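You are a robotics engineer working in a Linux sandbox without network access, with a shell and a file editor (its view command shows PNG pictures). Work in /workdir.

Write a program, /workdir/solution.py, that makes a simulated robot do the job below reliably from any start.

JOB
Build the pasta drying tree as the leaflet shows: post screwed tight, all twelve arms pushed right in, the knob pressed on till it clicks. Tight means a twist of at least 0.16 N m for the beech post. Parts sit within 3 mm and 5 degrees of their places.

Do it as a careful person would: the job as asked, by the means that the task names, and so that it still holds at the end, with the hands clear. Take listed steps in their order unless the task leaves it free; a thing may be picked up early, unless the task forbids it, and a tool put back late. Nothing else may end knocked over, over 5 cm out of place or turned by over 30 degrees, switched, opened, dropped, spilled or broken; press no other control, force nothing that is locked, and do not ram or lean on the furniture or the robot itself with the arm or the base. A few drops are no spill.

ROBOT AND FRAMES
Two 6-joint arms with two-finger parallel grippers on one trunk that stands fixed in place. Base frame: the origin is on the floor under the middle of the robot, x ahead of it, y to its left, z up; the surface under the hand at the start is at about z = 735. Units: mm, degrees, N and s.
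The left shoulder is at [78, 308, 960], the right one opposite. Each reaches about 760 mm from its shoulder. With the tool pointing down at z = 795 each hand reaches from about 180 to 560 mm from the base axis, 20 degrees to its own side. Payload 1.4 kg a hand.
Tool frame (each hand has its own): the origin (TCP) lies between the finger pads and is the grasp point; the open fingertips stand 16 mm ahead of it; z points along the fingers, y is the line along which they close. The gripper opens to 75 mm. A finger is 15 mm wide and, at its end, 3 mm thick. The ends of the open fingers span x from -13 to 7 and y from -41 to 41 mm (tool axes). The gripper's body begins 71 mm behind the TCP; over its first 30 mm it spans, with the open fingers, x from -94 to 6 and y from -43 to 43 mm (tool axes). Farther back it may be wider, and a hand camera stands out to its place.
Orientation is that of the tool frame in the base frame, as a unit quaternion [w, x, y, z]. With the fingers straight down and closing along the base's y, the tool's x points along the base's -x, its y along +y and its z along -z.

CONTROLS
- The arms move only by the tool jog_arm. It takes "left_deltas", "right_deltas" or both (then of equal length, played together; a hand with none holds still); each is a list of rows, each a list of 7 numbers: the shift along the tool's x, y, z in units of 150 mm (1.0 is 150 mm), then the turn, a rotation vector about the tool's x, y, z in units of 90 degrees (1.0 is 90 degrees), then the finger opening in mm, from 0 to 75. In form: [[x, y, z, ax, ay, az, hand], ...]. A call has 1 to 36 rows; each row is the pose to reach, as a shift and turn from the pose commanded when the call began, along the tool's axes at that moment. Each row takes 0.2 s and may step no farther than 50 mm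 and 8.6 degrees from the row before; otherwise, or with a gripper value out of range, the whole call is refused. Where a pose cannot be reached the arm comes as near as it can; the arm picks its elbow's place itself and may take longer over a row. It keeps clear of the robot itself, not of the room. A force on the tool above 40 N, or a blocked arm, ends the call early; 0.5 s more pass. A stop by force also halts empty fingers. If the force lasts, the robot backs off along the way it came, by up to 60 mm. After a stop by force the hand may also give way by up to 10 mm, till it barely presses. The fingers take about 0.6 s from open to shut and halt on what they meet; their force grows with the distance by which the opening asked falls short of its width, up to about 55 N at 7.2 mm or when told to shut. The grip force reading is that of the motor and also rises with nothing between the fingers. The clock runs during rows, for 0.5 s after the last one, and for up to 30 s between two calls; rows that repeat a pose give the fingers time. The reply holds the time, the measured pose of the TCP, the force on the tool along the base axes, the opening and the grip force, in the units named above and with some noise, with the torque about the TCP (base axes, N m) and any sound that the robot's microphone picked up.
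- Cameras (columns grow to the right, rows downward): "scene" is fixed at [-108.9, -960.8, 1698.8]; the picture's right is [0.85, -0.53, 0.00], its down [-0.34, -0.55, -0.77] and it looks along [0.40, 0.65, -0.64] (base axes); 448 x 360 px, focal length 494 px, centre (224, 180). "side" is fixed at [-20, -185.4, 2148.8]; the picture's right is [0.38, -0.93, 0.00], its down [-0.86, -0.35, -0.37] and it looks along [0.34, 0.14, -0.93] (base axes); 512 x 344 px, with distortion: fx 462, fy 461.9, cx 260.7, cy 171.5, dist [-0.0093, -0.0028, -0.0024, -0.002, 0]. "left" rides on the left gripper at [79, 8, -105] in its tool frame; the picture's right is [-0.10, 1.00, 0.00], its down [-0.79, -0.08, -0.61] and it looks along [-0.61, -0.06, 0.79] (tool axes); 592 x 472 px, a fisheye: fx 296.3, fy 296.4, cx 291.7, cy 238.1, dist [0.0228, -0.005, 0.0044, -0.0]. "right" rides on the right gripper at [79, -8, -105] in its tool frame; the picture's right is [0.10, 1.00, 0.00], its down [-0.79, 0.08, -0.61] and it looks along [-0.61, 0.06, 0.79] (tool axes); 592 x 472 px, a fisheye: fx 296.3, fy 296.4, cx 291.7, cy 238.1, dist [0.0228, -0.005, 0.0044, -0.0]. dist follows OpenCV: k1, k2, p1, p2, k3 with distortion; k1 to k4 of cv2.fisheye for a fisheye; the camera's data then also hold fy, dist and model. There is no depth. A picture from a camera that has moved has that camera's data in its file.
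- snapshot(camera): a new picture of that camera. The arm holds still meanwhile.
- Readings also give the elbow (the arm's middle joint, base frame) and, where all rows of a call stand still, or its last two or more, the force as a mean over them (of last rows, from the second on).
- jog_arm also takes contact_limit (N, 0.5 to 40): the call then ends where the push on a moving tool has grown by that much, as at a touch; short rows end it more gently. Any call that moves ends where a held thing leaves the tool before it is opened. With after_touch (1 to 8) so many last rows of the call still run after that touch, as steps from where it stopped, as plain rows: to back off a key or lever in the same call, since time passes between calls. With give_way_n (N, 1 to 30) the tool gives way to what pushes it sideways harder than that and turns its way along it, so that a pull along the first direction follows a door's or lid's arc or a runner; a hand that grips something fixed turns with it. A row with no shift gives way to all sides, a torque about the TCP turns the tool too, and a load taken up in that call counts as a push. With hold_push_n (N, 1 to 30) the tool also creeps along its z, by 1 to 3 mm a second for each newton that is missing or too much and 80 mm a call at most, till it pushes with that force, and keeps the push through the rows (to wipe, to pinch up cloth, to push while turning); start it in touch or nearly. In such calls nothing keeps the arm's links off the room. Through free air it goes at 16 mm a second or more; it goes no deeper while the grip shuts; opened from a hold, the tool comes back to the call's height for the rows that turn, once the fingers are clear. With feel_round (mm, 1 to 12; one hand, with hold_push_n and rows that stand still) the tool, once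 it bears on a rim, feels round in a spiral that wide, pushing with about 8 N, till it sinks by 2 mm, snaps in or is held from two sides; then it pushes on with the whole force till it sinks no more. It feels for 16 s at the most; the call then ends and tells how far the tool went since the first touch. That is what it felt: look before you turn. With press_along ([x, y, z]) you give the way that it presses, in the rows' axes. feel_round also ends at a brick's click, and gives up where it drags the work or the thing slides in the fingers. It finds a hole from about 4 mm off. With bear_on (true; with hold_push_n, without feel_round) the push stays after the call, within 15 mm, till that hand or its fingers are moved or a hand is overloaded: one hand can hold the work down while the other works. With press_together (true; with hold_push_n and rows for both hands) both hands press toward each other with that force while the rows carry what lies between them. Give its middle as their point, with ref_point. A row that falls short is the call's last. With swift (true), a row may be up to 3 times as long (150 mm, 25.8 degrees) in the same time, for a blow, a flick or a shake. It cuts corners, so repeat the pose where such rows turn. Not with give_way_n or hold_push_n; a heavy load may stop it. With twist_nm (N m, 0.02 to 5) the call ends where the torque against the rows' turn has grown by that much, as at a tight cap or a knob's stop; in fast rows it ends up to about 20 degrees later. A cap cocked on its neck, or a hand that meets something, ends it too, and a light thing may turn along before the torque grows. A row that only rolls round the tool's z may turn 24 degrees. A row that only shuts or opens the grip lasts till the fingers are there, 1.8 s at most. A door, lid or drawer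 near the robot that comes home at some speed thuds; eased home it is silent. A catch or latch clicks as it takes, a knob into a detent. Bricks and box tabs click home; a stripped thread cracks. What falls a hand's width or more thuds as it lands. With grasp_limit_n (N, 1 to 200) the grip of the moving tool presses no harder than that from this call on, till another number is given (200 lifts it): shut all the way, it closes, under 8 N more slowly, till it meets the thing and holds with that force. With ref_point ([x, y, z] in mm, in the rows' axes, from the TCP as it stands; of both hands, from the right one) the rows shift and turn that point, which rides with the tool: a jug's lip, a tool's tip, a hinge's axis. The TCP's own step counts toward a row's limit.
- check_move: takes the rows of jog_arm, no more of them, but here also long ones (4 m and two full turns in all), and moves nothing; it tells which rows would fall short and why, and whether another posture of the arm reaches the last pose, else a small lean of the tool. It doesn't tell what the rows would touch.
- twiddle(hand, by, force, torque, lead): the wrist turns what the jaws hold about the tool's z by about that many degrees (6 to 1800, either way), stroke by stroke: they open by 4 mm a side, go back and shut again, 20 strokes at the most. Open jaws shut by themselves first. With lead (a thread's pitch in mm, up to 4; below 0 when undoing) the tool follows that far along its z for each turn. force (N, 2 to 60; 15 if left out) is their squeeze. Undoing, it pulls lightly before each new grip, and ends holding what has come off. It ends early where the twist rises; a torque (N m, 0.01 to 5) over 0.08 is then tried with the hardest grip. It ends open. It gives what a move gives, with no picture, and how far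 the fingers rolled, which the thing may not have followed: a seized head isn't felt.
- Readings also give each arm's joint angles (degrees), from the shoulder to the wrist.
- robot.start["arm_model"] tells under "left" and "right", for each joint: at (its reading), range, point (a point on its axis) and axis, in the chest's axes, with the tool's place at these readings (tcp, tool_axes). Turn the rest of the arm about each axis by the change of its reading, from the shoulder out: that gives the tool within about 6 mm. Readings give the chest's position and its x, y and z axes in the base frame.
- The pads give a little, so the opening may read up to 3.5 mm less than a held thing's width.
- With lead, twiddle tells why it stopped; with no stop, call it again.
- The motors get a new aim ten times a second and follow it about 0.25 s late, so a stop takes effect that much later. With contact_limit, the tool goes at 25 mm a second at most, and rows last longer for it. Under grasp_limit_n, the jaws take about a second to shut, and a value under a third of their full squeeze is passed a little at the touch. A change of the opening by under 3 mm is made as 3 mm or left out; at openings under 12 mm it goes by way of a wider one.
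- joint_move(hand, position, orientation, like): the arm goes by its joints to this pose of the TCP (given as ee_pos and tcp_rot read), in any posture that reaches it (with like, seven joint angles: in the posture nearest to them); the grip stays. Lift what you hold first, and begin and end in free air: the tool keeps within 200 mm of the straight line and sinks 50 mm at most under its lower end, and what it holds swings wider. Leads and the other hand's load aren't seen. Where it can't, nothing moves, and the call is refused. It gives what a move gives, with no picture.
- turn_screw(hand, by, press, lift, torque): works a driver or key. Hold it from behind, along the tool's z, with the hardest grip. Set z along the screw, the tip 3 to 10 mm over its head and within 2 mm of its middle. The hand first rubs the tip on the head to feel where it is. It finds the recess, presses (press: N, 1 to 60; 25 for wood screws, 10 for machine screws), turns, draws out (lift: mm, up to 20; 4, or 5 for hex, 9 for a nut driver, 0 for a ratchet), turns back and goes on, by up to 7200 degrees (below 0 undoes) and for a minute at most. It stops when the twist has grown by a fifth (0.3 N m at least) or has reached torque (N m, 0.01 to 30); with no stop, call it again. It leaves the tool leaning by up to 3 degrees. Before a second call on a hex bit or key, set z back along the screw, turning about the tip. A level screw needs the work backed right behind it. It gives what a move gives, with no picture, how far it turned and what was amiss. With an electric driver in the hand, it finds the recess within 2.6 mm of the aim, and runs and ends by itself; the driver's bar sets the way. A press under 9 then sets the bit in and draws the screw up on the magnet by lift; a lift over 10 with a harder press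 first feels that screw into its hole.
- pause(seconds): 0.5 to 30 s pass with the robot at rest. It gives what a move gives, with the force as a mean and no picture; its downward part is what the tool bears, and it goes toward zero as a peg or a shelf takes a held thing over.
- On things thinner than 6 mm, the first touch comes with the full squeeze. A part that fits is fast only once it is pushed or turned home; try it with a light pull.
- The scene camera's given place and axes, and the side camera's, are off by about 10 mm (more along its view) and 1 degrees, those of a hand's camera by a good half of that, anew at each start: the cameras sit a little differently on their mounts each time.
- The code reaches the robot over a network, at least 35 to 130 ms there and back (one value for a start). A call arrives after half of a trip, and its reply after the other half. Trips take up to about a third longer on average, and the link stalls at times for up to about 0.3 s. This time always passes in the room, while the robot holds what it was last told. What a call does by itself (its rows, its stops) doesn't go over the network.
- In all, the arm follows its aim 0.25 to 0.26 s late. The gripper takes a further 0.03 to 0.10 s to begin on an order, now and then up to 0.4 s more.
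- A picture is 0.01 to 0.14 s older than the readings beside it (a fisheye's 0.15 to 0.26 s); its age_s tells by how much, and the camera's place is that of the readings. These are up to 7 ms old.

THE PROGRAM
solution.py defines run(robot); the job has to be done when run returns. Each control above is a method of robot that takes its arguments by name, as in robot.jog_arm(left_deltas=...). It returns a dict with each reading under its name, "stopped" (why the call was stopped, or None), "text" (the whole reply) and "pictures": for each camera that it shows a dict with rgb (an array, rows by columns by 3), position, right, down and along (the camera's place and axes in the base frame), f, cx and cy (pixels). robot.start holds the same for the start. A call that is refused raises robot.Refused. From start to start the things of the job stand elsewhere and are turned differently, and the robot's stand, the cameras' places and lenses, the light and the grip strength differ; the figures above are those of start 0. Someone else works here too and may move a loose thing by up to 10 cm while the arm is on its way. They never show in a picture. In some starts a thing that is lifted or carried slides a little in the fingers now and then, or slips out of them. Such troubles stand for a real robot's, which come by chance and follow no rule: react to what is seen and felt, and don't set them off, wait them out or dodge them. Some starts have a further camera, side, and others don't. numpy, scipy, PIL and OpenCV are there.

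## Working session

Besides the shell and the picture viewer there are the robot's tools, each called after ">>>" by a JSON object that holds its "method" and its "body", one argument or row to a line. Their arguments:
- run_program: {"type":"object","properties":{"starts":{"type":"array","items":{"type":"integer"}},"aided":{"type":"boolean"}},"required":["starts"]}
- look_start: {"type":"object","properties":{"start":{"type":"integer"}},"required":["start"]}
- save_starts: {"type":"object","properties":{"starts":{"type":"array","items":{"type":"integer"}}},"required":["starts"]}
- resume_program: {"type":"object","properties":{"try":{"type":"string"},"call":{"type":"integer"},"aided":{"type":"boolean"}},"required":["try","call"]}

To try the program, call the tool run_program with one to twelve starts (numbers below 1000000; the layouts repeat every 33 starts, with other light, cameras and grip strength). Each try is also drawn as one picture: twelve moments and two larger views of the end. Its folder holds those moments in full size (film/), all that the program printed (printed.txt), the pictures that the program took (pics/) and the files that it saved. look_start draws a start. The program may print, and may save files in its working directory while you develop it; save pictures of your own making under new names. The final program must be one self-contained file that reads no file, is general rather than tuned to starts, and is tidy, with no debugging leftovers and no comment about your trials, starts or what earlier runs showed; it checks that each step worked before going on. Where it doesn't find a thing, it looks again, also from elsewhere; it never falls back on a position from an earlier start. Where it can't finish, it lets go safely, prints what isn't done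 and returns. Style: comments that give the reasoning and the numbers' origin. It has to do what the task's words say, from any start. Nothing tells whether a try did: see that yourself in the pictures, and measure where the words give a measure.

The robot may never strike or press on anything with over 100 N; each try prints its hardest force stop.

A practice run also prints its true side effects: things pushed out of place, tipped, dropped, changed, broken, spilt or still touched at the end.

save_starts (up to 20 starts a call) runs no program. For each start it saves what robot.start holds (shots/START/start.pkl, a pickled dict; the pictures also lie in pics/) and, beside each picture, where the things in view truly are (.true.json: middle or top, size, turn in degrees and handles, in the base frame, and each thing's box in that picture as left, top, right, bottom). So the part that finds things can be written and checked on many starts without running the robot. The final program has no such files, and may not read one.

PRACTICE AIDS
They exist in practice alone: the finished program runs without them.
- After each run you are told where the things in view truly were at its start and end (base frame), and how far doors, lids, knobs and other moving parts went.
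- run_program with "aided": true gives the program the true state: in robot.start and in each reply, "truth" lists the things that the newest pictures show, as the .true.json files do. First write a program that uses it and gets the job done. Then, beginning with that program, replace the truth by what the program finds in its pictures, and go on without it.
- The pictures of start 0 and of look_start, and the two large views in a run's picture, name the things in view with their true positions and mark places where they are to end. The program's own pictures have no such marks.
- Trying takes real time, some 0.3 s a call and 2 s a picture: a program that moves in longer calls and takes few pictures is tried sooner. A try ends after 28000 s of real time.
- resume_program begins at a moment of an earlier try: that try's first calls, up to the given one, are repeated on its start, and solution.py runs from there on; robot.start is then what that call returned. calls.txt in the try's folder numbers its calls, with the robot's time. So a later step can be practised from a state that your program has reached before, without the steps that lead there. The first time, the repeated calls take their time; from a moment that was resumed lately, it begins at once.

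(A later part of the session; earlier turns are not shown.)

View /workdir/v/m.png

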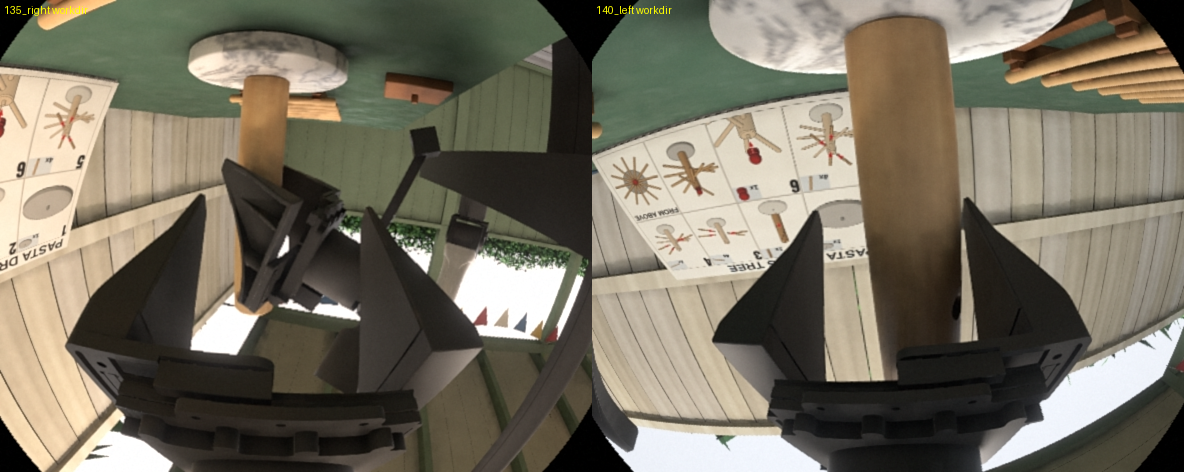

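```bash
cd /workdir; python3 - <<'E'
from sub import sub
sub(5,'''        for deeper, wide in ((3, 3.5), (5, 5), (8, 6.5)):   # each try feels farther
''','''        # Under a firm push the post's end hardly slides, so later tries feel lighter, wider and deeper.
        for push, wide, deeper in ((5, 3.5, 3), (1, 5, 5), (1, 6.5, 8)):
''')
sub(5,"self.feel({arm: (seat, -Z)}, 5, wide)","self.feel({arm: (seat, -Z)}, push, wide)")
sub(6,'''        for again in range(6):
            outside''','''        for again in range(5):
            outside''')
sub(6,'''        else:
            raise Mishap("an arm does not go right in")
''','''        else:                                   # a fresh grasp tells best how it sits in the fingers
            self.passing = dowels[self.random.choice(outside or self.arms)]
            raise Mishap("an arm does not go right in")
''')
E
python3 build.py; cat hs.sh; timeout 580 ./hs.sh 2>&1 | tail -12 | cut -c1-200
```

```text
#!/bin/bash
cd /workdir; ./hh.sh ${EXP:-h1.py} ${@:-$(seq 0 32)} > /tmp/all.txt 2>&1
python3 - <<'E'
import re,collections
D=collections.defaultdict(dict)
for l in open('/tmp/all.txt'):
    m=re.match(r'\[(\d+)\] (WARN \w+|route short by) (\S+)(.*)',l)
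    if m:
        k=m[2].split()[-1] if 'WARN' in m[2] else 'route'; v=float(m[3]); w=re.findall(r"'(\w+)'",m[4]); 
        if k not in D[int(m[1])] or v<D[int(m[1])][k][0]: D[int(m[1])][k]=(round(v),'/'.join(w[1:]))
    m=re.match(r'(\d+) (FAIL.*|robot s .*)',l)
    if m: D[int(m[1])][m[2][:4]]=m[2].replace('robot s ','').replace('Mishap','')[:130]
    if 'Error' in l: print(l)
for s in sorted(D):
    if len(D[s])>1: print(s,*[f'{k}{v}' if isinstance(v,tuple) else v for k,v in D[s].items()])
print('times',[int(D[s]['robo'].split()[0]) for s in sorted(D) if 'robo' in D[s]])
E
13 route(-4, '') 422 pics 99 cpu 3.9
14 route(-1, '') 548 pics 120 cpu 6.1
16 route(-3, '') 431 pics 102 cpu 4.3
18 route(-3, '') 403 pics 90 cpu 5.3
21 route(-6, '') 454 pics 102 cpu 7.3
25 route(-5, '') 433 pics 102 cpu 4.2
26 route(0, '') 550 pics 120 cpu 6.4
28 route(0, '') 479 pics 105 cpu 5.1
29 route(-4, '') 415 pics 93 cpu 3.9
30 route(-4, '') 458 pics 105 cpu 5.4
32 route(-5, '') 441 pics 102 cpu 4.1
times [417, 416, 440, 555, 432, 426, 424, 507, 456, 405, 457, 490, 429, 422, 548, 404, 431, 412, 403, 446, 414, 454, 428, 404, 426, 433, 550, 437, 479, 415, 458, 425, 441]
```

```bash
cd /workdir; cp -r src src_v9; python3 build.py
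```

```text
(no output)
```

>>> {"method": "run_program", "body": {
  "starts": [25,48,21,24,29,31,65,35,36,38,40,47],
  "aided": true
}}

```text
start 25: the program ran to its end; ended at 550 s after 334 calls; force stops 0; side effects: none; picture: runs/021_start25/film.png
truly, at the start (base frame, mm): marble foot middle [501.0, -62.0, 752.0], turned 162.0 degrees; dowel arm middle [577.0, 304.0, 757.0], turned -10.0 degrees; dowel arm middle [571.0, 266.0, 757.0], turned -10.0 degrees; dowel arm middle [565.0, 229.0, 757.0], turned -10.0 degrees; dowel arm middle [558.0, 191.0, 757.0], turned -10.0 degrees; dowel arm middle [552.0, 154.0, 757.0], turned -10.0 degrees; dowel arm middle [546.0, 116.0, 757.0], turned -10.0 degrees; dowel arm middle [441.0, -257.0, 757.0], turned 39.0 degrees; dowel arm middle [465.0, -286.0, 757.0], turned 39.0 degrees; dowel arm middle [489.0, -316.0, 757.0], turned 39.0 degrees; dowel arm middle [513.0, -345.0, 757.0], turned 39.0 degrees; dowel arm middle [537.0, -375.0, 757.0], turned 39.0 degrees; dowel arm middle [561.0, -404.0, 757.0], turned 39.0 degrees; beech post middle [294.0, 78.0, 768.0], turned -25.0 degrees; red top knob middle [310.0, -104.0, 751.0], turned -156.0 degrees; arm holder middle [501.0, -331.0, 746.0], turned -51.0 degrees
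truly, at the end (base frame, mm): marble foot middle [377.0, -41.0, 752.0], turned -51.0 degrees; dowel arm middle [351.0, 35.0, 977.0], turned -71.0 degrees; dowel arm middle [395.0, 37.0, 952.0], turned -104.0 degrees; dowel arm middle [430.0, 19.0, 928.0], turned -132.0 degrees; dowel arm middle [453.0, -17.0, 904.0], turned -164.0 degrees; dowel arm middle [455.0, -56.0, 880.0], turned 169.0 degrees; dowel arm middle [438.0, -92.0, 856.0], turned 141.0 degrees; dowel arm middle [319.0, 14.0, 856.0], turned -44.0 degrees; dowel arm middle [299.0, -24.0, 880.0], turned -12.0 degrees; dowel arm middle [301.0, -65.0, 904.0], turned 18.0 degrees; dowel arm middle [324.0, -100.0, 928.0], turned 49.0 degrees; dowel arm middle [361.0, -119.0, 952.0], turned 79.0 degrees; dowel arm middle [400.0, -117.0, 977.0], turned 107.0 degrees; beech post middle [377.0, -41.0, 884.0], turned -42.0 degrees; red top knob middle [377.0, -41.0, 1022.0], turned -23.0 degrees; arm holder middle [502.0, -332.0, 746.0], turned -50.0 degrees
The tree is built.

start 48: the program ran to its end; ended at 130 s after 96 calls; force stops 0; side effects: none; picture: runs/021_start48/film.png
truly, at the start (base frame, mm): marble foot middle [562.0, 49.0, 752.0], turned 132.0 degrees; dowel arm middle [511.0, 440.0, 757.0], turned 5.0 degrees; dowel arm middle [514.0, 402.0, 757.0], turned 5.0 degrees; dowel arm middle [518.0, 364.0, 757.0], turned 5.0 degrees; dowel arm middle [521.0, 326.0, 757.0], turned 5.0 degrees; dowel arm middle [525.0, 288.0, 757.0], turned 5.0 degrees; dowel arm middle [528.0, 251.0, 757.0], turned 5.0 degrees; dowel arm middle [519.0, -249.0, 757.0], turned -32.0 degrees; dowel arm middle [499.0, -281.0, 757.0], turned -32.0 degrees; dowel arm middle [479.0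, -313.0, 757.0], turned -32.0 degrees; dowel arm middle [459.0, -346.0, 757.0], turned -32.0 degrees; dowel arm middle [439.0, -378.0, 757.0], turned -32.0 degrees; dowel arm middle [419.0, -410.0, 757.0], turned -32.0 degrees; beech post middle [411.0, 91.0, 769.0], turned 121.0 degrees; red top knob middle [556.0, -155.0, 751.0], turned -142.0 degrees; post holder middle [367.0, 118.0, 746.0], turned -81.0 degrees
truly, at the end (base frame, mm): marble foot middle [562.0, 49.0, 752.0], turned 132.0 degrees; dowel arm middle [511.0, 440.0, 757.0], turned 5.0 degrees; dowel arm middle [514.0, 402.0, 757.0], turned 5.0 degrees; dowel arm middle [518.0, 364.0, 757.0], turned 5.0 degrees; dowel arm middle [521.0, 326.0, 757.0], turned 5.0 degrees; dowel arm middle [525.0, 288.0, 757.0], turned 5.0 degrees; dowel arm middle [528.0, 251.0, 757.0], turned 5.0 degrees; dowel arm middle [519.0, -249.0, 757.0], turned -32.0 degrees; dowel arm middle [499.0, -281.0, 757.0], turned -32.0 degrees; dowel arm middle [479.0, -313.0, 757.0], turned -32.0 degrees; dowel arm middle [459.0, -346.0, 757.0], turned -32.0 degrees; dowel arm middle [439.0, -378.0, 757.0], turned -32.0 degrees; dowel arm middle [419.0, -410.0, 757.0], turned -32.0 degrees; beech post middle [411.0, 91.0, 769.0], turned 121.0 degrees; red top knob middle [1001.0, -536.0, 751.0], turned -101.0 degrees; arm holder middle [469.0, -329.0, 746.0], turned -122.0 degrees
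Trouble: the knob is not where it was.
Trouble: the knob did not stay as it was put down.
Trouble: the knob was not found.
Trouble: the knob was not found.
Trouble: the knob was not found.
Trouble: the knob was not found.

start 21: the program ran to its end; ended at 653 s after 395 calls; force stops 0; side effects: none; picture: runs/021_start21/film.png
truly, at the start (base frame, mm): marble foot middle [513.0, 29.0, 752.0], turned -143.0 degrees; dowel arm middle [446.0, 396.0, 757.0], turned 37.0 degrees; dowel arm middle [469.0, 366.0, 757.0], turned 37.0 degrees; dowel arm middle [491.0, 336.0, 757.0], turned 37.0 degrees; dowel arm middle [514.0, 305.0, 757.0], turned 37.0 degrees; dowel arm middle [537.0, 275.0, 757.0], turned 37.0 degrees; dowel arm middle [560.0, 245.0, 757.0], turned 37.0 degrees; dowel arm middle [407.0, -129.0, 757.0], turned 21.0 degrees; dowel arm middle [421.0, -164.0, 757.0], turned 21.0 degrees; dowel arm middle [435.0, -200.0, 757.0], turned 21.0 degrees; dowel arm middle [449.0, -235.0, 757.0], turned 21.0 degrees; dowel arm middle [462.0, -271.0, 757.0], turned 21.0 degrees; dowel arm middle [476.0, -306.0, 757.0], turned 21.0 degrees; beech post middle [306.0, 121.0, 767.0], turned -25.0 degrees; red top knob middle [300.0, -205.0, 751.0], turned 41.0 degrees; arm holder middle [442.0, -218.0, 746.0], turned -69.0 degrees
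truly, at the end (base frame, mm): marble foot middle [363.0, 68.0, 752.0], turned 55.0 degrees; dowel arm middle [340.0, 143.0, 977.0], turned -73.0 degrees; dowel arm middle [439.0, 92.0, 904.0], turned -162.0 degrees; dowel arm middle [442.0, 47.0, 880.0], turned 165.0 degrees; dowel arm middle [383.0, 144.0, 953.0], turned -105.0 degrees; dowel arm middle [419.0, 124.0, 928.0], turned -135.0 degrees; dowel arm middle [421.0, 13.0, 856.0], turned 136.0 degrees; dowel arm middle [305.0, 123.0, 856.0], turned -44.0 degrees; dowel arm middle [285.0, 84.0, 880.0], turned -11.0 degrees; dowel arm middle [288.0, 41.0, 904.0], turned 20.0 degrees; dowel arm middle [308.0, 10.0, 928.0], turned 46.0 degrees; dowel arm middle [346.0, -10.0, 953.0], turned 78.0 degrees; dowel arm middle [387.0, -8.0, 977.0], turned 108.0 degrees; beech post middle [363.0, 68.0, 884.0], turned 137.0 degrees; red top knob middle [363.0, 68.0, 1022.0], turned -1.0 degrees; post holder middle [274.0, 176.0, 746.0], turned -91.0 degrees
Trouble: the knob slipped out of the right hand.
Trouble: the dowel slipped out of the right hand.
Trouble: the dowel slipped out of the right hand.
The tree is built.

start 24: the program ran to its end; ended at 547 s after 334 calls; force stops 0; side effects: none; picture: runs/021_start24/film.png
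truly, at the start (base frame, mm): marble foot middle [530.0, 16.0, 752.0], turned -176.0 degrees; dowel arm middle [528.0, 449.0, 757.0], turned 27.0 degrees; dowel arm middle [545.0, 415.0, 757.0], turned 27.0 degrees; dowel arm middle [562.0, 381.0, 757.0], turned 27.0 degrees; dowel arm middle [579.0, 347.0, 757.0], turned 27.0 degrees; dowel arm middle [596.0, 313.0, 757.0], turned 27.0 degrees; dowel arm middle [613.0, 279.0, 757.0], turned 27.0 degrees; dowel arm middle [469.0, -209.0, 757.0], turned 3.0 degrees; dowel arm middle [470.0, -247.0, 757.0], turned 3.0 degrees; dowel arm middle [472.0, -285.0, 757.0], turned 3.0 degrees; dowel arm middle [474.0, -323.0, 757.0], turned 3.0 degrees; dowel arm middle [476.0, -361.0, 757.0], turned 3.0 degrees; dowel arm middle [477.0, -398.0, 757.0], turned 3.0 degrees; beech post middle [339.0, 36.0, 757.0], turned 106.0 degrees; red top knob middle [334.0, -127.0, 751.0], turned 28.0 degrees; arm holder middle [473.0, -304.0, 746.0], turned -87.0 degrees
truly, at the end (base frame, mm): marble foot middle [391.0, 19.0, 752.0], turned -171.0 degrees; dowel arm middle [367.0, 95.0, 977.0], turned -73.0 degrees; dowel arm middle [411.0, 96.0, 953.0], turned -105.0 degrees; dowel arm middle [447.0, 75.0, 928.0], turned -135.0 degrees; dowel arm middle [467.0, 40.0, 904.0], turned -165.0 degrees; dowel arm middle [468.0, 0.0, 880.0], turned 166.0 degrees; dowel arm middle [450.0, -34.0, 856.0], turned 138.0 degrees; dowel arm middle [333.0, 75.0, 856.0], turned -44.0 degrees; dowel arm middle [313.0, 38.0, 880.0], turned -14.0 degrees; dowel arm middle [314.0, -3.0, 904.0], turned 16.0 degrees; dowel arm middle [336.0, -39.0, 928.0], turned 47.0 degrees; dowel arm middle [372.0, -58.0, 953.0], turned 76.0 degrees; dowel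 arm middle [414.0, -57.0, 977.0], turned 107.0 degrees; beech post middle [391.0, 19.0, 884.0], turned -43.0 degrees; red top knob middle [391.0, 19.0, 1022.0], turned -55.0 degrees; post holder middle [338.0, 198.0, 746.0], turned -93.0 degrees
The tree is built.

start 29: the program ran to its end; ended at 600 s after 382 calls; force stops 2, the hardest at 40 N; side effects: none; picture: runs/021_start29/film.png
truly, at the start (base frame, mm): marble foot middle [558.0, -99.0, 752.0], turned -110.0 degrees; dowel arm middle [515.0, 358.0, 757.0], turned 7.0 degrees; dowel arm middle [520.0, 321.0, 757.0], turned 7.0 degrees; dowel arm middle [524.0, 283.0, 757.0], turned 7.0 degrees; dowel arm middle [529.0, 245.0, 757.0], turned 7.0 degrees; dowel arm middle [534.0, 208.0, 757.0], turned 7.0 degrees; dowel arm middle [539.0, 170.0, 757.0], turned 7.0 degrees; dowel arm middle [491.0, -308.0, 757.0], turned -30.0 degrees; dowel arm middle [472.0, -341.0, 757.0], turned -30.0 degrees; dowel arm middle [453.0, -374.0, 757.0], turned -30.0 degrees; dowel arm middle [433.0, -406.0, 757.0], turned -30.0 degrees; dowel arm middle [414.0, -439.0, 757.0], turned -30.0 degrees; dowel arm middle [395.0, -472.0, 757.0], turned -30.0 degrees; beech post middle [518.0, 119.0, 763.0], turned 79.0 degrees; red top knob middle [389.0, -184.0, 751.0], turned 109.0 degrees; arm holder middle [527.0, 264.0, 746.0], turned -83.0 degrees
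truly, at the end (base frame, mm): marble foot middle [388.0, -44.0, 752.0], turned 60.0 degrees; dowel arm middle [364.0, 32.0, 977.0], turned -73.0 degrees; dowel arm middle [407.0, 33.0, 953.0], turned -104.0 degrees; dowel arm middle [444.0, 13.0, 928.0], turned -135.0 degrees; dowel arm middle [465.0, -22.0, 904.0], turned -165.0 degrees; dowel arm middle [466.0, -62.0, 880.0], turned 167.0 degrees; dowel arm middle [448.0, -96.0, 856.0], turned 139.0 degrees; dowel arm middle [327.0, 8.0, 856.0], turned -40.0 degrees; dowel arm middle [310.0, -26.0, 880.0], turned -13.0 degrees; dowel arm middle [312.0, -67.0, 904.0], turned 17.0 degrees; dowel arm middle [334.0, -102.0, 928.0], turned 47.0 degrees; dowel arm middle [371.0, -121.0, 953.0], turned 78.0 degrees; dowel arm middle [412.0, -119.0, 977.0], turned 108.0 degrees; beech post middle [388.0, -44.0, 884.0], turned -42.0 degrees; red top knob middle [388.0, -44.0, 1022.0], turned -136.0 degrees; arm holder middle [444.0, -387.0, 746.0], turned -121.0 degrees
Trouble: a hand met something on its way to a grasp.
Trouble: a hand met something on its way to a grasp.
The tree is built.

start 31: the program ran to its end; ended at 514 s after 323 calls; force stops 0; side effects: none; picture: runs/021_start31/film.png
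truly, at the start (base frame, mm): marble foot middle [338.0, -18.0, 752.0], turned -105.0 degrees; dowel arm middle [410.0, 419.0, 757.0], turned 9.0 degrees; dowel arm middle [416.0, 382.0, 757.0], turned 9.0 degrees; dowel arm middle [422.0, 344.0, 757.0], turned 9.0 degrees; dowel arm middle [428.0, 307.0, 757.0], turned 9.0 degrees; dowel arm middle [435.0, 269.0, 757.0], turned 9.0 degrees; dowel arm middle [441.0, 232.0, 757.0], turned 9.0 degrees; dowel arm middle [379.0, -239.0, 757.0], turned 13.0 degrees; dowel arm middle [387.0, -276.0, 757.0], turned 13.0 degrees; dowel arm middle [396.0, -314.0, 757.0], turned 13.0 degrees; dowel arm middle [404.0, -351.0, 757.0], turned 13.0 degrees; dowel arm middle [412.0, -388.0, 757.0], turned 13.0 degrees; dowel arm middle [421.0, -425.0, 757.0], turned 13.0 degrees; beech post middle [421.0, 158.0, 763.0], turned 4.0 degrees; red top knob middle [333.0, -154.0, 757.0], turned -114.0 degrees; post holder middle [292.0, 147.0, 746.0], turned -81.0 degrees
truly, at the end (base frame, mm): marble foot middle [392.0, 8.0, 752.0], turned 2.0 degrees; dowel arm middle [367.0, 84.0, 977.0], turned -72.0 degrees; dowel arm middle [412.0, 85.0, 952.0], turned -105.0 degrees; dowel arm middle [447.0, 66.0, 928.0], turned -134.0 degrees; dowel arm middle [469.0, 31.0, 904.0], turned -164.0 degrees; dowel arm middle [470.0, -8.0, 880.0], turned 168.0 degrees; dowel arm middle [453.0, -43.0, 856.0], turned 140.0 degrees; dowel arm middle [334.0, 63.0, 856.0], turned -44.0 degrees; dowel arm middle [315.0, 26.0, 880.0], turned -13.0 degrees; dowel arm middle [316.0, -15.0, 904.0], turned 17.0 degrees; dowel arm middle [338.0, -50.0, 928.0], turned 47.0 degrees; dowel arm middle [375.0, -69.0, 953.0], turned 77.0 degrees; dowel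 arm middle [416.0, -67.0, 977.0], turned 108.0 degrees; beech post middle [392.0, 8.0, 884.0], turned -42.0 degrees; red top knob middle [392.0, 8.0, 1022.0], turned -80.0 degrees; arm holder middle [400.0, -332.0, 746.0], turned -77.0 degrees
Trouble: the knob is not where it was.
The tree is built.

start 65: the program ran to its end; ended at 587 s after 359 calls; force stops 0; side effects: none; picture: runs/021_start65/film.png
truly, at the start (base frame, mm): marble foot middle [563.0, 14.0, 752.0], turned 14.0 degrees; dowel arm middle [499.0, 452.0, 757.0], turned 5.0 degrees; dowel arm middle [503.0, 415.0, 757.0], turned 5.0 degrees; dowel arm middle [506.0, 377.0, 757.0], turned 5.0 degrees; dowel arm middle [510.0, 339.0, 757.0], turned 5.0 degrees; dowel arm middle [513.0, 301.0, 757.0], turned 5.0 degrees; dowel arm middle [517.0, 263.0, 757.0], turned 5.0 degrees; dowel arm middle [505.0, -194.0, 757.0], turned -26.0 degrees; dowel arm middle [489.0, -228.0, 757.0], turned -26.0 degrees; dowel arm middle [472.0, -263.0, 757.0], turned -26.0 degrees; dowel arm middle [455.0, -297.0, 757.0], turned -26.0 degrees; dowel arm middle [438.0, -331.0, 757.0], turned -26.0 degrees; dowel arm middle [422.0, -365.0, 757.0], turned -26.0 degrees; beech post middle [483.0, 215.0, 760.0], turned 70.0 degrees; red top knob middle [413.0, 40.0, 751.0], turned 163.0 degrees; arm holder middle [508.0, 358.0, 746.0], turned -85.0 degrees
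truly, at the end (base frame, mm): marble foot middle [388.0, 60.0, 752.0], turned -17.0 degrees; dowel arm middle [364.0, 136.0, 977.0], turned -72.0 degrees; dowel arm middle [408.0, 137.0, 953.0], turned -105.0 degrees; dowel arm middle [444.0, 117.0, 928.0], turned -135.0 degrees; dowel arm middle [465.0, 83.0, 904.0], turned -164.0 degrees; dowel arm middle [466.0, 43.0, 880.0], turned 167.0 degrees; dowel arm middle [448.0, 8.0, 856.0], turned 139.0 degrees; dowel arm middle [331.0, 116.0, 856.0], turned -44.0 degrees; dowel arm middle [311.0, 79.0, 880.0], turned -14.0 degrees; dowel arm middle [312.0, 37.0, 904.0], turned 17.0 degrees; dowel arm middle [335.0, 2.0, 928.0], turned 47.0 degrees; dowel arm middle [370.0, -17.0, 953.0], turned 77.0 degrees; dowel arm middle [412.0, -15.0, 977.0], turned 107.0 degrees; beech post middle [388.0, 60.0, 884.0], turned 137.0 degrees; red top knob middle [388.0, 60.0, 1022.0], turned 27.0 degrees; arm holder middle [508.0, 355.0, 746.0], turned -84.0 degrees
The tree is built.

start 35: the program ran to its end; ended at 538 s after 317 calls; force stops 0; side effects: none; picture: runs/021_start35/film.png
truly, at the start (base frame, mm): marble foot middle [415.0, -137.0, 752.0], turned -5.0 degrees; dowel arm middle [554.0, 330.0, 757.0], turned -13.0 degrees; dowel arm middle [545.0, 293.0, 757.0], turned -13.0 degrees; dowel arm middle [537.0, 256.0, 757.0], turned -13.0 degrees; dowel arm middle [528.0, 219.0, 757.0], turned -13.0 degrees; dowel arm middle [519.0, 182.0, 757.0], turned -13.0 degrees; dowel arm middle [512.0, 144.0, 757.0], turned -14.0 degrees; dowel arm middle [390.0, -299.0, 757.0], turned 14.0 degrees; dowel arm middle [399.0, -336.0, 757.0], turned 14.0 degrees; dowel arm middle [409.0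, -373.0, 757.0], turned 14.0 degrees; dowel arm middle [418.0, -410.0, 757.0], turned 14.0 degrees; dowel arm middle [427.0, -447.0, 757.0], turned 14.0 degrees; dowel arm middle [436.0, -484.0, 757.0], turned 14.0 degrees; beech post middle [422.0, 88.0, 757.0], turned -170.0 degrees; red top knob middle [246.0, -135.0, 757.0], turned -82.0 degrees; arm holder middle [413.0, -391.0, 746.0], turned -76.0 degrees
truly, at the end (base frame, mm): marble foot middle [376.0, -44.0, 752.0], turned 65.0 degrees; dowel arm middle [352.0, 32.0, 977.0], turned -73.0 degrees; dowel arm middle [395.0, 33.0, 953.0], turned -104.0 degrees; dowel arm middle [431.0, 13.0, 928.0], turned -135.0 degrees; dowel arm middle [452.0, -22.0, 904.0], turned -164.0 degrees; dowel arm middle [453.0, -61.0, 880.0], turned 168.0 degrees; dowel arm middle [436.0, -95.0, 856.0], turned 140.0 degrees; dowel arm middle [315.0, 8.0, 856.0], turned -40.0 degrees; dowel arm middle [298.0, -26.0, 880.0], turned -13.0 degrees; dowel arm middle [299.0, -67.0, 904.0], turned 17.0 degrees; dowel arm middle [322.0, -102.0, 928.0], turned 47.0 degrees; dowel arm middle [358.0, -121.0, 953.0], turned 77.0 degrees; dowel arm middle [399.0, -119.0, 977.0], turned 107.0 degrees; beech post middle [376.0, -44.0, 884.0], turned -43.0 degrees; red top knob middle [376.0, -44.0, 1022.0], turned -50.0 degrees; arm holder middle [413.0, -390.0, 746.0], turned -76.0 degrees
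The tree is built.

start 36: the program ran to its end; ended at 694 s after 412 calls; force stops 0; side effects: none; picture: runs/021_start36/film.png
truly, at the start (base frame, mm): marble foot middle [465.0, -10.0, 752.0], turned -140.0 degrees; dowel arm middle [556.0, 458.0, 757.0], turned -24.0 degrees; dowel arm middle [541.0, 423.0, 757.0], turned -24.0 degrees; dowel arm middle [525.0, 388.0, 757.0], turned -24.0 degrees; dowel arm middle [510.0, 353.0, 757.0], turned -24.0 degrees; dowel arm middle [494.0, 319.0, 757.0], turned -24.0 degrees; dowel arm middle [479.0, 284.0, 757.0], turned -24.0 degrees; dowel arm middle [346.0, -201.0, 757.0], turned -10.0 degrees; dowel arm middle [339.0, -239.0, 757.0], turned -10.0 degrees; dowel arm middle [333.0, -276.0, 757.0], turned -10.0 degrees; dowel arm middle [326.0, -314.0, 757.0], turned -10.0 degrees; dowel arm middle [319.0, -351.0, 757.0], turned -10.0 degrees; dowel arm middle [313.0, -388.0, 757.0], turned -10.0 degrees; beech post middle [336.0, 72.0, 757.0], turned 96.0 degrees; red top knob middle [259.0, -54.0, 751.0], turned -123.0 degrees; arm holder middle [329.0, -295.0, 746.0], turned -100.0 degrees
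truly, at the end (base frame, mm): marble foot middle [400.0, 19.0, 752.0], turned -32.0 degrees; dowel arm middle [376.0, 94.0, 977.0], turned -72.0 degrees; dowel arm middle [420.0, 96.0, 953.0], turned -104.0 degrees; dowel arm middle [456.0, 76.0, 928.0], turned -135.0 degrees; dowel arm middle [477.0, 40.0, 904.0], turned -165.0 degrees; dowel arm middle [478.0, 3.0, 880.0], turned 168.0 degrees; dowel arm middle [462.0, -34.0, 856.0], turned 140.0 degrees; dowel arm middle [340.0, 70.0, 856.0], turned 140.0 degrees; dowel arm middle [323.0, 35.0, 880.0], turned 168.0 degrees; dowel arm middle [324.0, -6.0, 904.0], turned -162.0 degrees; dowel arm middle [347.0, -39.0, 928.0], turned -133.0 degrees; dowel arm middle [382.0, -58.0, 953.0], turned -103.0 degrees; dowel arm middle [424.0, -57.0, 977.0], turned -73.0 degrees; beech post middle [400.0, 19.0, 884.0], turned 137.0 degrees; red top knob middle [400.0, 19.0, 1022.0], turned 170.0 degrees; arm holder middle [329.0, -295.0, 746.0], turned -100.0 degrees
The tree is built.

start 38: the program ran to its end; ended at 570 s after 356 calls; force stops 0; side effects: none; picture: runs/021_start38/film.png
truly, at the start (base frame, mm): marble foot middle [428.0, 3.0, 752.0], turned 0.0 degrees; dowel arm middle [599.0, 465.0, 757.0], turned -13.0 degrees; dowel arm middle [590.0, 428.0, 757.0], turned -13.0 degrees; dowel arm middle [582.0, 391.0, 757.0], turned -13.0 degrees; dowel arm middle [573.0, 354.0, 757.0], turned -13.0 degrees; dowel arm middle [564.0, 317.0, 757.0], turned -13.0 degrees; dowel arm middle [555.0, 280.0, 757.0], turned -13.0 degrees; dowel arm middle [329.0, -178.0, 757.0], turned 17.0 degrees; dowel arm middle [340.0, -214.0, 757.0], turned 17.0 degrees; dowel arm middle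 [352.0, -251.0, 757.0], turned 17.0 degrees; dowel arm middle [363.0, -287.0, 757.0], turned 17.0 degrees; dowel arm middle [374.0, -323.0, 757.0], turned 17.0 degrees; dowel arm middle [385.0, -360.0, 757.0], turned 17.0 degrees; beech post middle [309.0, 168.0, 872.0], turned -103.0 degrees; red top knob middle [281.0, -80.0, 757.0], turned -117.0 degrees; post holder middle [309.0, 168.0, 746.0], turned -103.0 degrees
truly, at the end (base frame, mm): marble foot middle [393.0, 66.0, 752.0], turned 86.0 degrees; dowel arm middle [370.0, 142.0, 977.0], turned -74.0 degrees; dowel arm middle [413.0, 143.0, 953.0], turned -105.0 degrees; dowel arm middle [449.0, 122.0, 928.0], turned -135.0 degrees; dowel arm middle [469.0, 88.0, 904.0], turned -164.0 degrees; dowel arm middle [471.0, 50.0, 880.0], turned 168.0 degrees; dowel arm middle [453.0, 14.0, 856.0], turned 140.0 degrees; dowel arm middle [339.0, 8.0, 928.0], turned -133.0 degrees; dowel arm middle [376.0, -12.0, 952.0], turned -102.0 degrees; dowel arm middle [414.0, -10.0, 977.0], turned -75.0 degrees; dowel arm middle [335.0, 121.0, 856.0], turned -44.0 degrees; dowel arm middle [315.0, 84.0, 880.0], turned -13.0 degrees; dowel arm middle [316.0, 41.0, 904.0], turned 18.0 degrees; beech post middle [393.0, 66.0, 884.0], turned -43.0 degrees; red top knob middle [393.0, 66.0, 1022.0], turned 166.0 degrees; arm holder middle [357.0, -268.0, 746.0], turned -73.0 degrees
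The tree is built.

start 40: the program ran to its end; ended at 750 s after 431 calls; force stops 0; side effects: none; picture: runs/021_start40/film.png
truly, at the start (base frame, mm): marble foot middle [479.0, 44.0, 752.0], turned 122.0 degrees; dowel arm middle [432.0, 432.0, 757.0], turned 4.0 degrees; dowel arm middle [435.0, 394.0, 757.0], turned 4.0 degrees; dowel arm middle [438.0, 356.0, 757.0], turned 4.0 degrees; dowel arm middle [441.0, 318.0, 757.0], turned 4.0 degrees; dowel arm middle [444.0, 281.0, 757.0], turned 4.0 degrees; dowel arm middle [446.0, 243.0, 757.0], turned 4.0 degrees; dowel arm middle [317.0, -244.0, 757.0], turned 7.0 degrees; dowel arm middle [321.0, -281.0, 757.0], turned 7.0 degrees; dowel arm middle [326.0, -319.0, 757.0], turned 7.0 degrees; dowel arm middle [330.0, -357.0, 757.0], turned 7.0 degrees; dowel arm middle [334.0, -395.0, 757.0], turned 7.0 degrees; dowel arm middle [339.0, -432.0, 757.0], turned 7.0 degrees; beech post middle [304.0, 78.0, 757.0], turned -71.0 degrees; red top knob middle [320.0, -165.0, 751.0], turned 153.0 degrees; post holder middle [220.0, 145.0, 746.0], turned -74.0 degrees
truly, at the end (base frame, mm): marble foot middle [398.0, 8.0, 752.0], turned 137.0 degrees; dowel arm middle [373.0, 84.0, 977.0], turned -72.0 degrees; dowel arm middle [417.0, 85.0, 953.0], turned -104.0 degrees; dowel arm middle [453.0, 65.0, 928.0], turned -134.0 degrees; dowel arm middle [475.0, 30.0, 904.0], turned -165.0 degrees; dowel arm middle [476.0, -9.0, 880.0], turned 168.0 degrees; dowel arm middle [459.0, -44.0, 856.0], turned 140.0 degrees; dowel arm middle [339.0, 62.0, 856.0], turned 137.0 degrees; dowel arm middle [320.0, 25.0, 880.0], turned 167.0 degrees; dowel arm middle [322.0, -16.0, 904.0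], turned -163.0 degrees; dowel arm middle [344.0, -50.0, 928.0], turned -133.0 degrees; dowel arm middle [380.0, -69.0, 953.0], turned -103.0 degrees; dowel arm middle [420.0, -68.0, 976.0], turned -75.0 degrees; beech post middle [398.0, 8.0, 884.0], turned 137.0 degrees; red top knob middle [398.0, 8.0, 1022.0], turned 161.0 degrees; arm holder middle [328.0, -338.0, 746.0], turned -83.0 degrees
The tree is built.

start 47: the program ran to its end; ended at 677 s after 415 calls; force stops 0; side effects: none; picture: runs/021_start47/film.png
truly, at the start (base frame, mm): marble foot middle [498.0, 97.0, 752.0], turned -5.0 degrees; dowel arm middle [404.0, 411.0, 757.0], turned -2.0 degrees; dowel arm middle [402.0, 373.0, 757.0], turned -2.0 degrees; dowel arm middle [401.0, 335.0, 757.0], turned -2.0 degrees; dowel arm middle [399.0, 297.0, 757.0], turned -2.0 degrees; dowel arm middle [398.0, 259.0, 757.0], turned -2.0 degrees; dowel arm middle [396.0, 221.0, 757.0], turned -2.0 degrees; dowel arm middle [307.0, -146.0, 757.0], turned -16.0 degrees; dowel arm middle [297.0, -182.0, 757.0], turned -16.0 degrees; dowel arm middle [286.0, -219.0, 757.0], turned -16.0 degrees; dowel arm middle [275.0, -255.0, 757.0], turned -16.0 degrees; dowel arm middle [265.0, -292.0, 757.0], turned -16.0 degrees; dowel arm middle [254.0, -328.0, 757.0], turned -16.0 degrees; beech post middle [296.0, 181.0, 757.0], turned -165.0 degrees; red top knob middle [211.0, -65.0, 751.0], turned -44.0 degrees; post holder middle [234.0, 168.0, 746.0], turned -92.0 degrees
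truly, at the end (base frame, mm): marble foot middle [388.0, 40.0, 752.0], turned 85.0 degrees; dowel arm middle [363.0, 115.0, 977.0], turned -72.0 degrees; dowel arm middle [407.0, 117.0, 953.0], turned -105.0 degrees; dowel arm middle [443.0, 97.0, 928.0], turned -134.0 degrees; dowel arm middle [464.0, 63.0, 904.0], turned -164.0 degrees; dowel arm middle [466.0, 25.0, 880.0], turned 169.0 degrees; dowel arm middle [448.0, -12.0, 856.0], turned 140.0 degrees; dowel arm middle [309.0, 56.0, 880.0], turned 168.0 degrees; dowel arm middle [329.0, 94.0, 856.0], turned 137.0 degrees; dowel arm middle [312.0, 16.0, 904.0], turned -162.0 degrees; dowel arm middle [333.0, -18.0, 928.0], turned -133.0 degrees; dowel arm middle [371.0, -37.0, 952.0], turned -102.0 degrees; dowel arm middle [410.0, -36.0, 977.0], turned -74.0 degrees; beech post middle [388.0, 40.0, 884.0], turned -43.0 degrees; red top knob middle [388.0, 40.0, 1022.0], turned 149.0 degrees; arm holder middle [400.0, 316.0, 746.0], turned -92.0 degrees
The tree is built.
```

```bash
cd /workdir; W=200 ./lg.sh 021_start48 12 42 'route|viewpoint|see . rack|review|see . (dowel|fing|foot|post)' | cut -c1-200 | grep -v "at \[.* 10[0-9][0-9]" | head -60
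```

```text
[12] rack 1 [0.79, 0.8, 0.71, 0.8] [519. 351. 0.] 6
[12] rack -1 [0.81, 0.8, 0.61, 0.81] [465. -330. 0.] -30
[12] foot 1.22 [558. 42. 0.]
[12] post lying 0.59 [402. 84. 0.] 30
[12] post standing 0.39 [432. 114. 0.]
[12] holes 10.44 [10.44 4.32]
[12] knob 0.99 [561. -153. 0.]
[12] see l knob n=30 share=0.88 m=0 res=0.13 [0.87 1.17 -0.12 -0.28 0.38 -2.21 0.04] off [1.7 -2.5 -0.5]
[12] see r knob n=33 share=0.93 m=1 res=0.14 [-0.28 1.31 0.03 -0.49 0.76 -0.42 -0.05] off [1.1 -1.7 -0.7]
[12] see l knob n=29 share=0.90 m=0 res=0.18 [-0.1 -0.63 0.39 0.22 -0.36 -0.11 -0.] off [1.2 -2.8 -0.2]
[12] see r knob n=28 share=0.94 m=0 res=0.15 [-0.18 -0.5 0.07 0.1 -0.21 0.16 -0.02] off [1.1 -2.8 -0.4]
[12] see l knob n=27 share=0.95 m=1 res=0.23 [1.35 0.07 0.35 0.28 -0.41 0.2 0.03] off [2.5 -2.3 0.1]
[12] see r knob n=27 share=0.87 m=1 res=0.15 [-0.49 -1.15 -0.87 -0.14 0.04 0.1 -0.03] off [0.8 -3.5 -1.2]
[12] spot [390. 0. 735.] 8.98 224.04 15.59
[12] CHECKPOINT erect_post0
[12] plan knob -inf None
[12] plan knob 117.16 ('right', ([487.25, -132.56, 750.5]), ([0.23, 0.18, -0.96]), ([-0.13, 0.22, -0.97]))
[14] play r rows=8 t=25.1 at [546.5 -165.3 818.9] lag [0.4 -0.3 -3. -0.1 0.4 -0.3] F [-0.5 0.5 0.8] w 50.0 
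[15] TRUTH marbl[562,49,752,132,0] beech[411,91,769,121,90] red t[632,-125,751,74,88]
[15] see r knob n=74 share=0.00 m=0 res=0.00 [0. 0. 0. 0. 0. 0. 0.] off [-74.7 -32.6 -0.5]
[15] MISHAP g, *plan)
[28] see l knob n=30 share=0.00 m=0 res=0.00 [0. 0. 0. 0. 0. 0. 0.] off [-75.2 -32.8 -0.4]
[28] see r knob n=33 share=0.00 m=0 res=0.00 [0. 0. 0. 0. 0. 0. 0.] off [-75.2 -32.7 -0.4]
[28] see l knob n=28 share=0.00 m=0 res=0.00 [0. 0. 0. 0. 0. 0. 0.] off [-75.2 -32.7 -0.4]
[28] see r knob n=28 share=0.00 m=0 res=0.00 [0. 0. 0. 0. 0. 0. 0.] off [-75.2 -32.7 -0.4]
[28] see l knob n=27 share=0.00 m=0 res=0.00 [0. 0. 0. 0. 0. 0. 0.] off [-75.2 -32.7 -0.4]
[28] see r knob n=27 share=0.00 m=0 res=0.00 [0. 0. 0. 0. 0. 0. 0.] off [-75.3 -32.6 -0.4]
[28] knob 0.98 [627. -126. 0.]
[28] see l knob n=26 share=0.88 m=3 res=0.11 [-3.74 -1.95 0.15 -0.31 -1.21 -11.8 0.12] off [-5.9 1.2 -0.6]
[28] see r knob n=28 share=0.82 m=4 res=0.45 [-0.18 -1.02 -1.15 -0.74 -1.5 3.7 -0.03] off [-5.1 -0.3 -2.5]
[28] see l knob n=26 share=0.92 m=1 res=0.22 [-1.33 -2.29 0.34 0.01 0.01 -0.55 0.02] off [-5.5 -1.9 -1.2]
[28] see r knob n=26 share=0.84 m=1 res=0.22 [-0.38 -0.18 -0.33 -0.13 0.13 0.37 0.06] off [-4.9 -0.7 -1.8]
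[28] see l knob n=26 share=0.79 m=1 res=0.30 [0.61 -1.22 1.62 -0.02 -0.25 -0.25 0.11] off [-4. -1.6 -0.]
[28] see r knob n=27 share=0.79 m=1 res=0.38 [0.38 -1.67 -1.1 -0.16 0.07 0.08 -0.02] off [-4.1 -2.3 -2.6]
[28] spot [390. 0. 735.] 9.0 223.42 15.59
[28] CHECKPOINT erect_post0
[28] plan knob 55.78 ('right', ([420., -540., 735.]), ([0.75, -0.11, -0.66]), ([0.58, 0.33, -0.74]))
[30] play r rows=12 t=46.9 at [573.3 -118.2 792.8] lag [0.4 0.4 -1.6 0. -0.2 -0.1] F [2.4 1.6 -0.3] w 50.0 
[31] see r knob n=61 share=0.69 m=9 res=0.22 [-3.29 -0.59 -1.3 0.08 -1.5 -0.01 0.09] off [-7.4 -1.6 -3.6]
[32] play r rows=7 t=49.2 at [617. -123.2 752.7] lag [-0.8 -1.6 -2.1 -0.3 0.1 0.3] F [-4.1 -1.7 1.7] w 50.0 
[33] play r rows=2 t=50.3 at [616.9 -123.8 751.7] lag [-1.6 -2.6 -3.3 -0.2 0.4 0.2] F [-2.9 1.3 5.4] w 50.0 
[34] play r rows=2 t=51.5 at [617.7 -123.7 751.9] lag [-2.3 -2.8 -3.5 -0.2 0.5 0.] F [-2.2 -0.9 3.1] w 28.2 {'grasp_limit_n': 200} 
[35] play r rows=4 t=52.9 at [614.7 -124.4 790.5] lag [0.9 -2. 2.7 0. -0.1 -0.1] F [0.5 0.4 -1.6] w 28.2 
[36] TRUTH marbl[562,49,752,132,0] beech[411,91,769,121,90] red t[629,-127,787,75,88]
[36] see r knob n=56 share=0.67 m=17 res=0.20 [1.03 0.34 4.03 -0.42 -3.12 0.2 -0.02] held off [-6.2 0.9 -0.5]
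[36] see r knob n=53 share=0.70 m=2 res=0.28 [1.91 0.25 2.42 -0.04 -0.29 0.07 -0.02] held off [-5.4 0.9 -1.]
[36] see r knob n=55 share=0.74 m=2 res=0.29 [2.19 0.24 4.1 -0.49 -3.77 0.02 -0.02] held off [-5. 0.9 -0.7]
[37] play r rows=14 t=56.5 at [420. -541.4 800.4] lag [-1.7 0.7 1.2 0.9 -0.1 -0.4] F [-0.6 1.2 2.1] w 28.2 
[38] play r rows=1 t=57.3 at [419.9 -541.4 800.4] lag [-1.6 0.7 1.2 0.9 -0.1 -0.4] F [-0.9 2. 1.2] w 28.2 
[39] play r rows=6 t=59.1 at [417.4 -538.3 772.] lag [-0.7 -1.8 -4.6 -0.8 0.4 -0.3] F [-3. 1.4 5.] w 28.2 
[40] play r rows=9 t=61.7 at [380.9 -560.5 811.6] lag [-0.5 -0.2 2. -0.2 -0.1 0.2] F [0.4 -0.8 -2.1] w 46.2 
[41] TRUTH marbl[562,49,752,132,0] beech[411,91,769,121,90] red t[442,-525,726,14,177]
[41] see r knob n=61 share=0.18 m=12 res=0.39 [12. 5.39 0.29 -1.37 -0.82 0.11 -0.05] off [-10.3 -9.1 31.8]
[41] MISHAP ~~~~~~~~~~~^^
```

```bash
cd /workdir; grep -n "MISHAP" runs/021_start29/dbg.txt | cut -c1-40; grep -n "force" runs/021_start29/dbg.txt | cut -c1-260 | head -4
```

```text
162:[27] MISHAP teps_left()[0][0]()
271:[46] MISHAP teps_left()[0][0]()
161:[27] play r rows=8 t=44.5 at [ 359.1 -173.2  759.9] lag [-0.2  0.5 -0.   0.   0.   0.1] F [-0.5 -0.3  1.6] w 49.9  stopped in row 7 (right hand): the force on the tool passed its limit at 40 N (the readings are from after the stop); the commanded pose is n
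270:[46] play r rows=8 t=70.5 at [ 359.1 -173.   759.5] lag [-0.2  0.5 -0.   0.   0.   0.1] F [-0.9 -0.1  0.8] w 49.9  stopped in row 8 (right hand): the force on the tool passed its limit at 40 N (the readings are from after the stop); the commanded pose is n
1190:[375] force 12 [ -0.8    0.06 237.2 ]
```

```bash
cd /workdir; python3 t_draw.py 021_start48 31 36 41 >/dev/null; python3 mont.py v/m.png 3 1.2 crop=400,250,800,650 v/r31.png v/r36.png v/r41.png; rm v/r*.png; grep -n "def guess_knob" -A42 src/p2_vision.py; grep -n "def peaks\|def best_fit\|def stamp" -A16 src/p2_vision.py | head -60
```

```text
611:def guess_knob(views):
612-    """Red on bare table (the leaflet has red on white); it stands or lies any way round."""
613-    maps = from_above(views, TABLE + BALL_R)
614-    score, at = peak(mean_over(maps["red"], ring(0, BALL_R))
615-                     * ramp(mean_over(maps["table"], ring(28, 46)), 0.1, 0.4))
616-    dbg("knob", score, at)  #D
617-    if score < 0.3:
618-        return []
619-    cells = maps["red"] * (norm(GRID - at) < 35)
620-    at = (GRID * cells[..., None]).sum((0, 1)) / cells.sum() + TABLE * Z
621-    sink = (BALL_R - COLLAR_R) / BALL_Z
622-    ways = [unit(heading(a) + sink * Z) for a in range(0, 360, 20)]
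623-    return ([frame(p=at + step) for step in 2 * patch(3).reshape(-1, 3)]
624-            + [along(way, at + COLLAR_R * Z - 22 * way * [1, 1, 0]) for way in ways])
625-
626-
627-def guess_post(views, known):
628-    """A thick bar of beech that lies (at times propped up at one end), or stands on its holder."""
629-    guesses, free = [], ~covered(known, 4)
630-    score, at, angle = find_bars(from_above(views, TABLE + POST_R + 4)["wood"] * free, POST_H, POST_R)
631-    dbg("post lying", score, at, angle)  #D
632-    if score > 0.3:
633-        for rise in (0, -0.045, 0.045, -0.09, 0.09):
634-            way = unit(heading(angle) + rise * Z)
635-            guesses.append(along(way, at + (TABLE + POST_R + abs(rise) * POST_H / 2) * Z - way * POST_H / 2))
636-    slices = [from_above(views, TABLE + h) for h in (40, 100, 160, 220)]
637-    score, at = peak(np.mean([mean_over(s["wood"], ring(0, POST_R - 4)) for s in slices], 0) * free)
638-    dbg("post standing", score, at)  #D
639-    if score > 0.4:
640-        guesses.append(frame(p=at + (TABLE + 12) * Z))
641-    return guesses
642-
643-
644-def guess_dowel(views, known):
645-    """A thin bar of beech that no known thing explains: on the table, on a rack, or aslant."""
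646-    score, at, angle, height = max((find_bars(from_above(views, TABLE + h, known)["wood"], DOWEL_L, DOWEL_R) + (h,)
647-                                    for h in (DOWEL_R, RACK_H + 4)), key=lambda found: found[0])
648-    dbg("stray", score, at, angle, height)  #D
649-    ways = [unit(heading(angle + turn) + rise * Z) for turn in (-3, 0, 3) for rise in np.linspace(-0.24, 0.24, 9)]
650-    return [along(way, at + (TABLE + h) * Z - way * DOWEL_L / 2 + aside * heading(angle + 90))
651-            for way in ways for h in (DOWEL_R, 14, RACK_H, 32) for aside in (-3, 0, 3)
652-            if h - abs(way[2]) * DOWEL_L / 2 > 2 and score > 0.2]
653-
```

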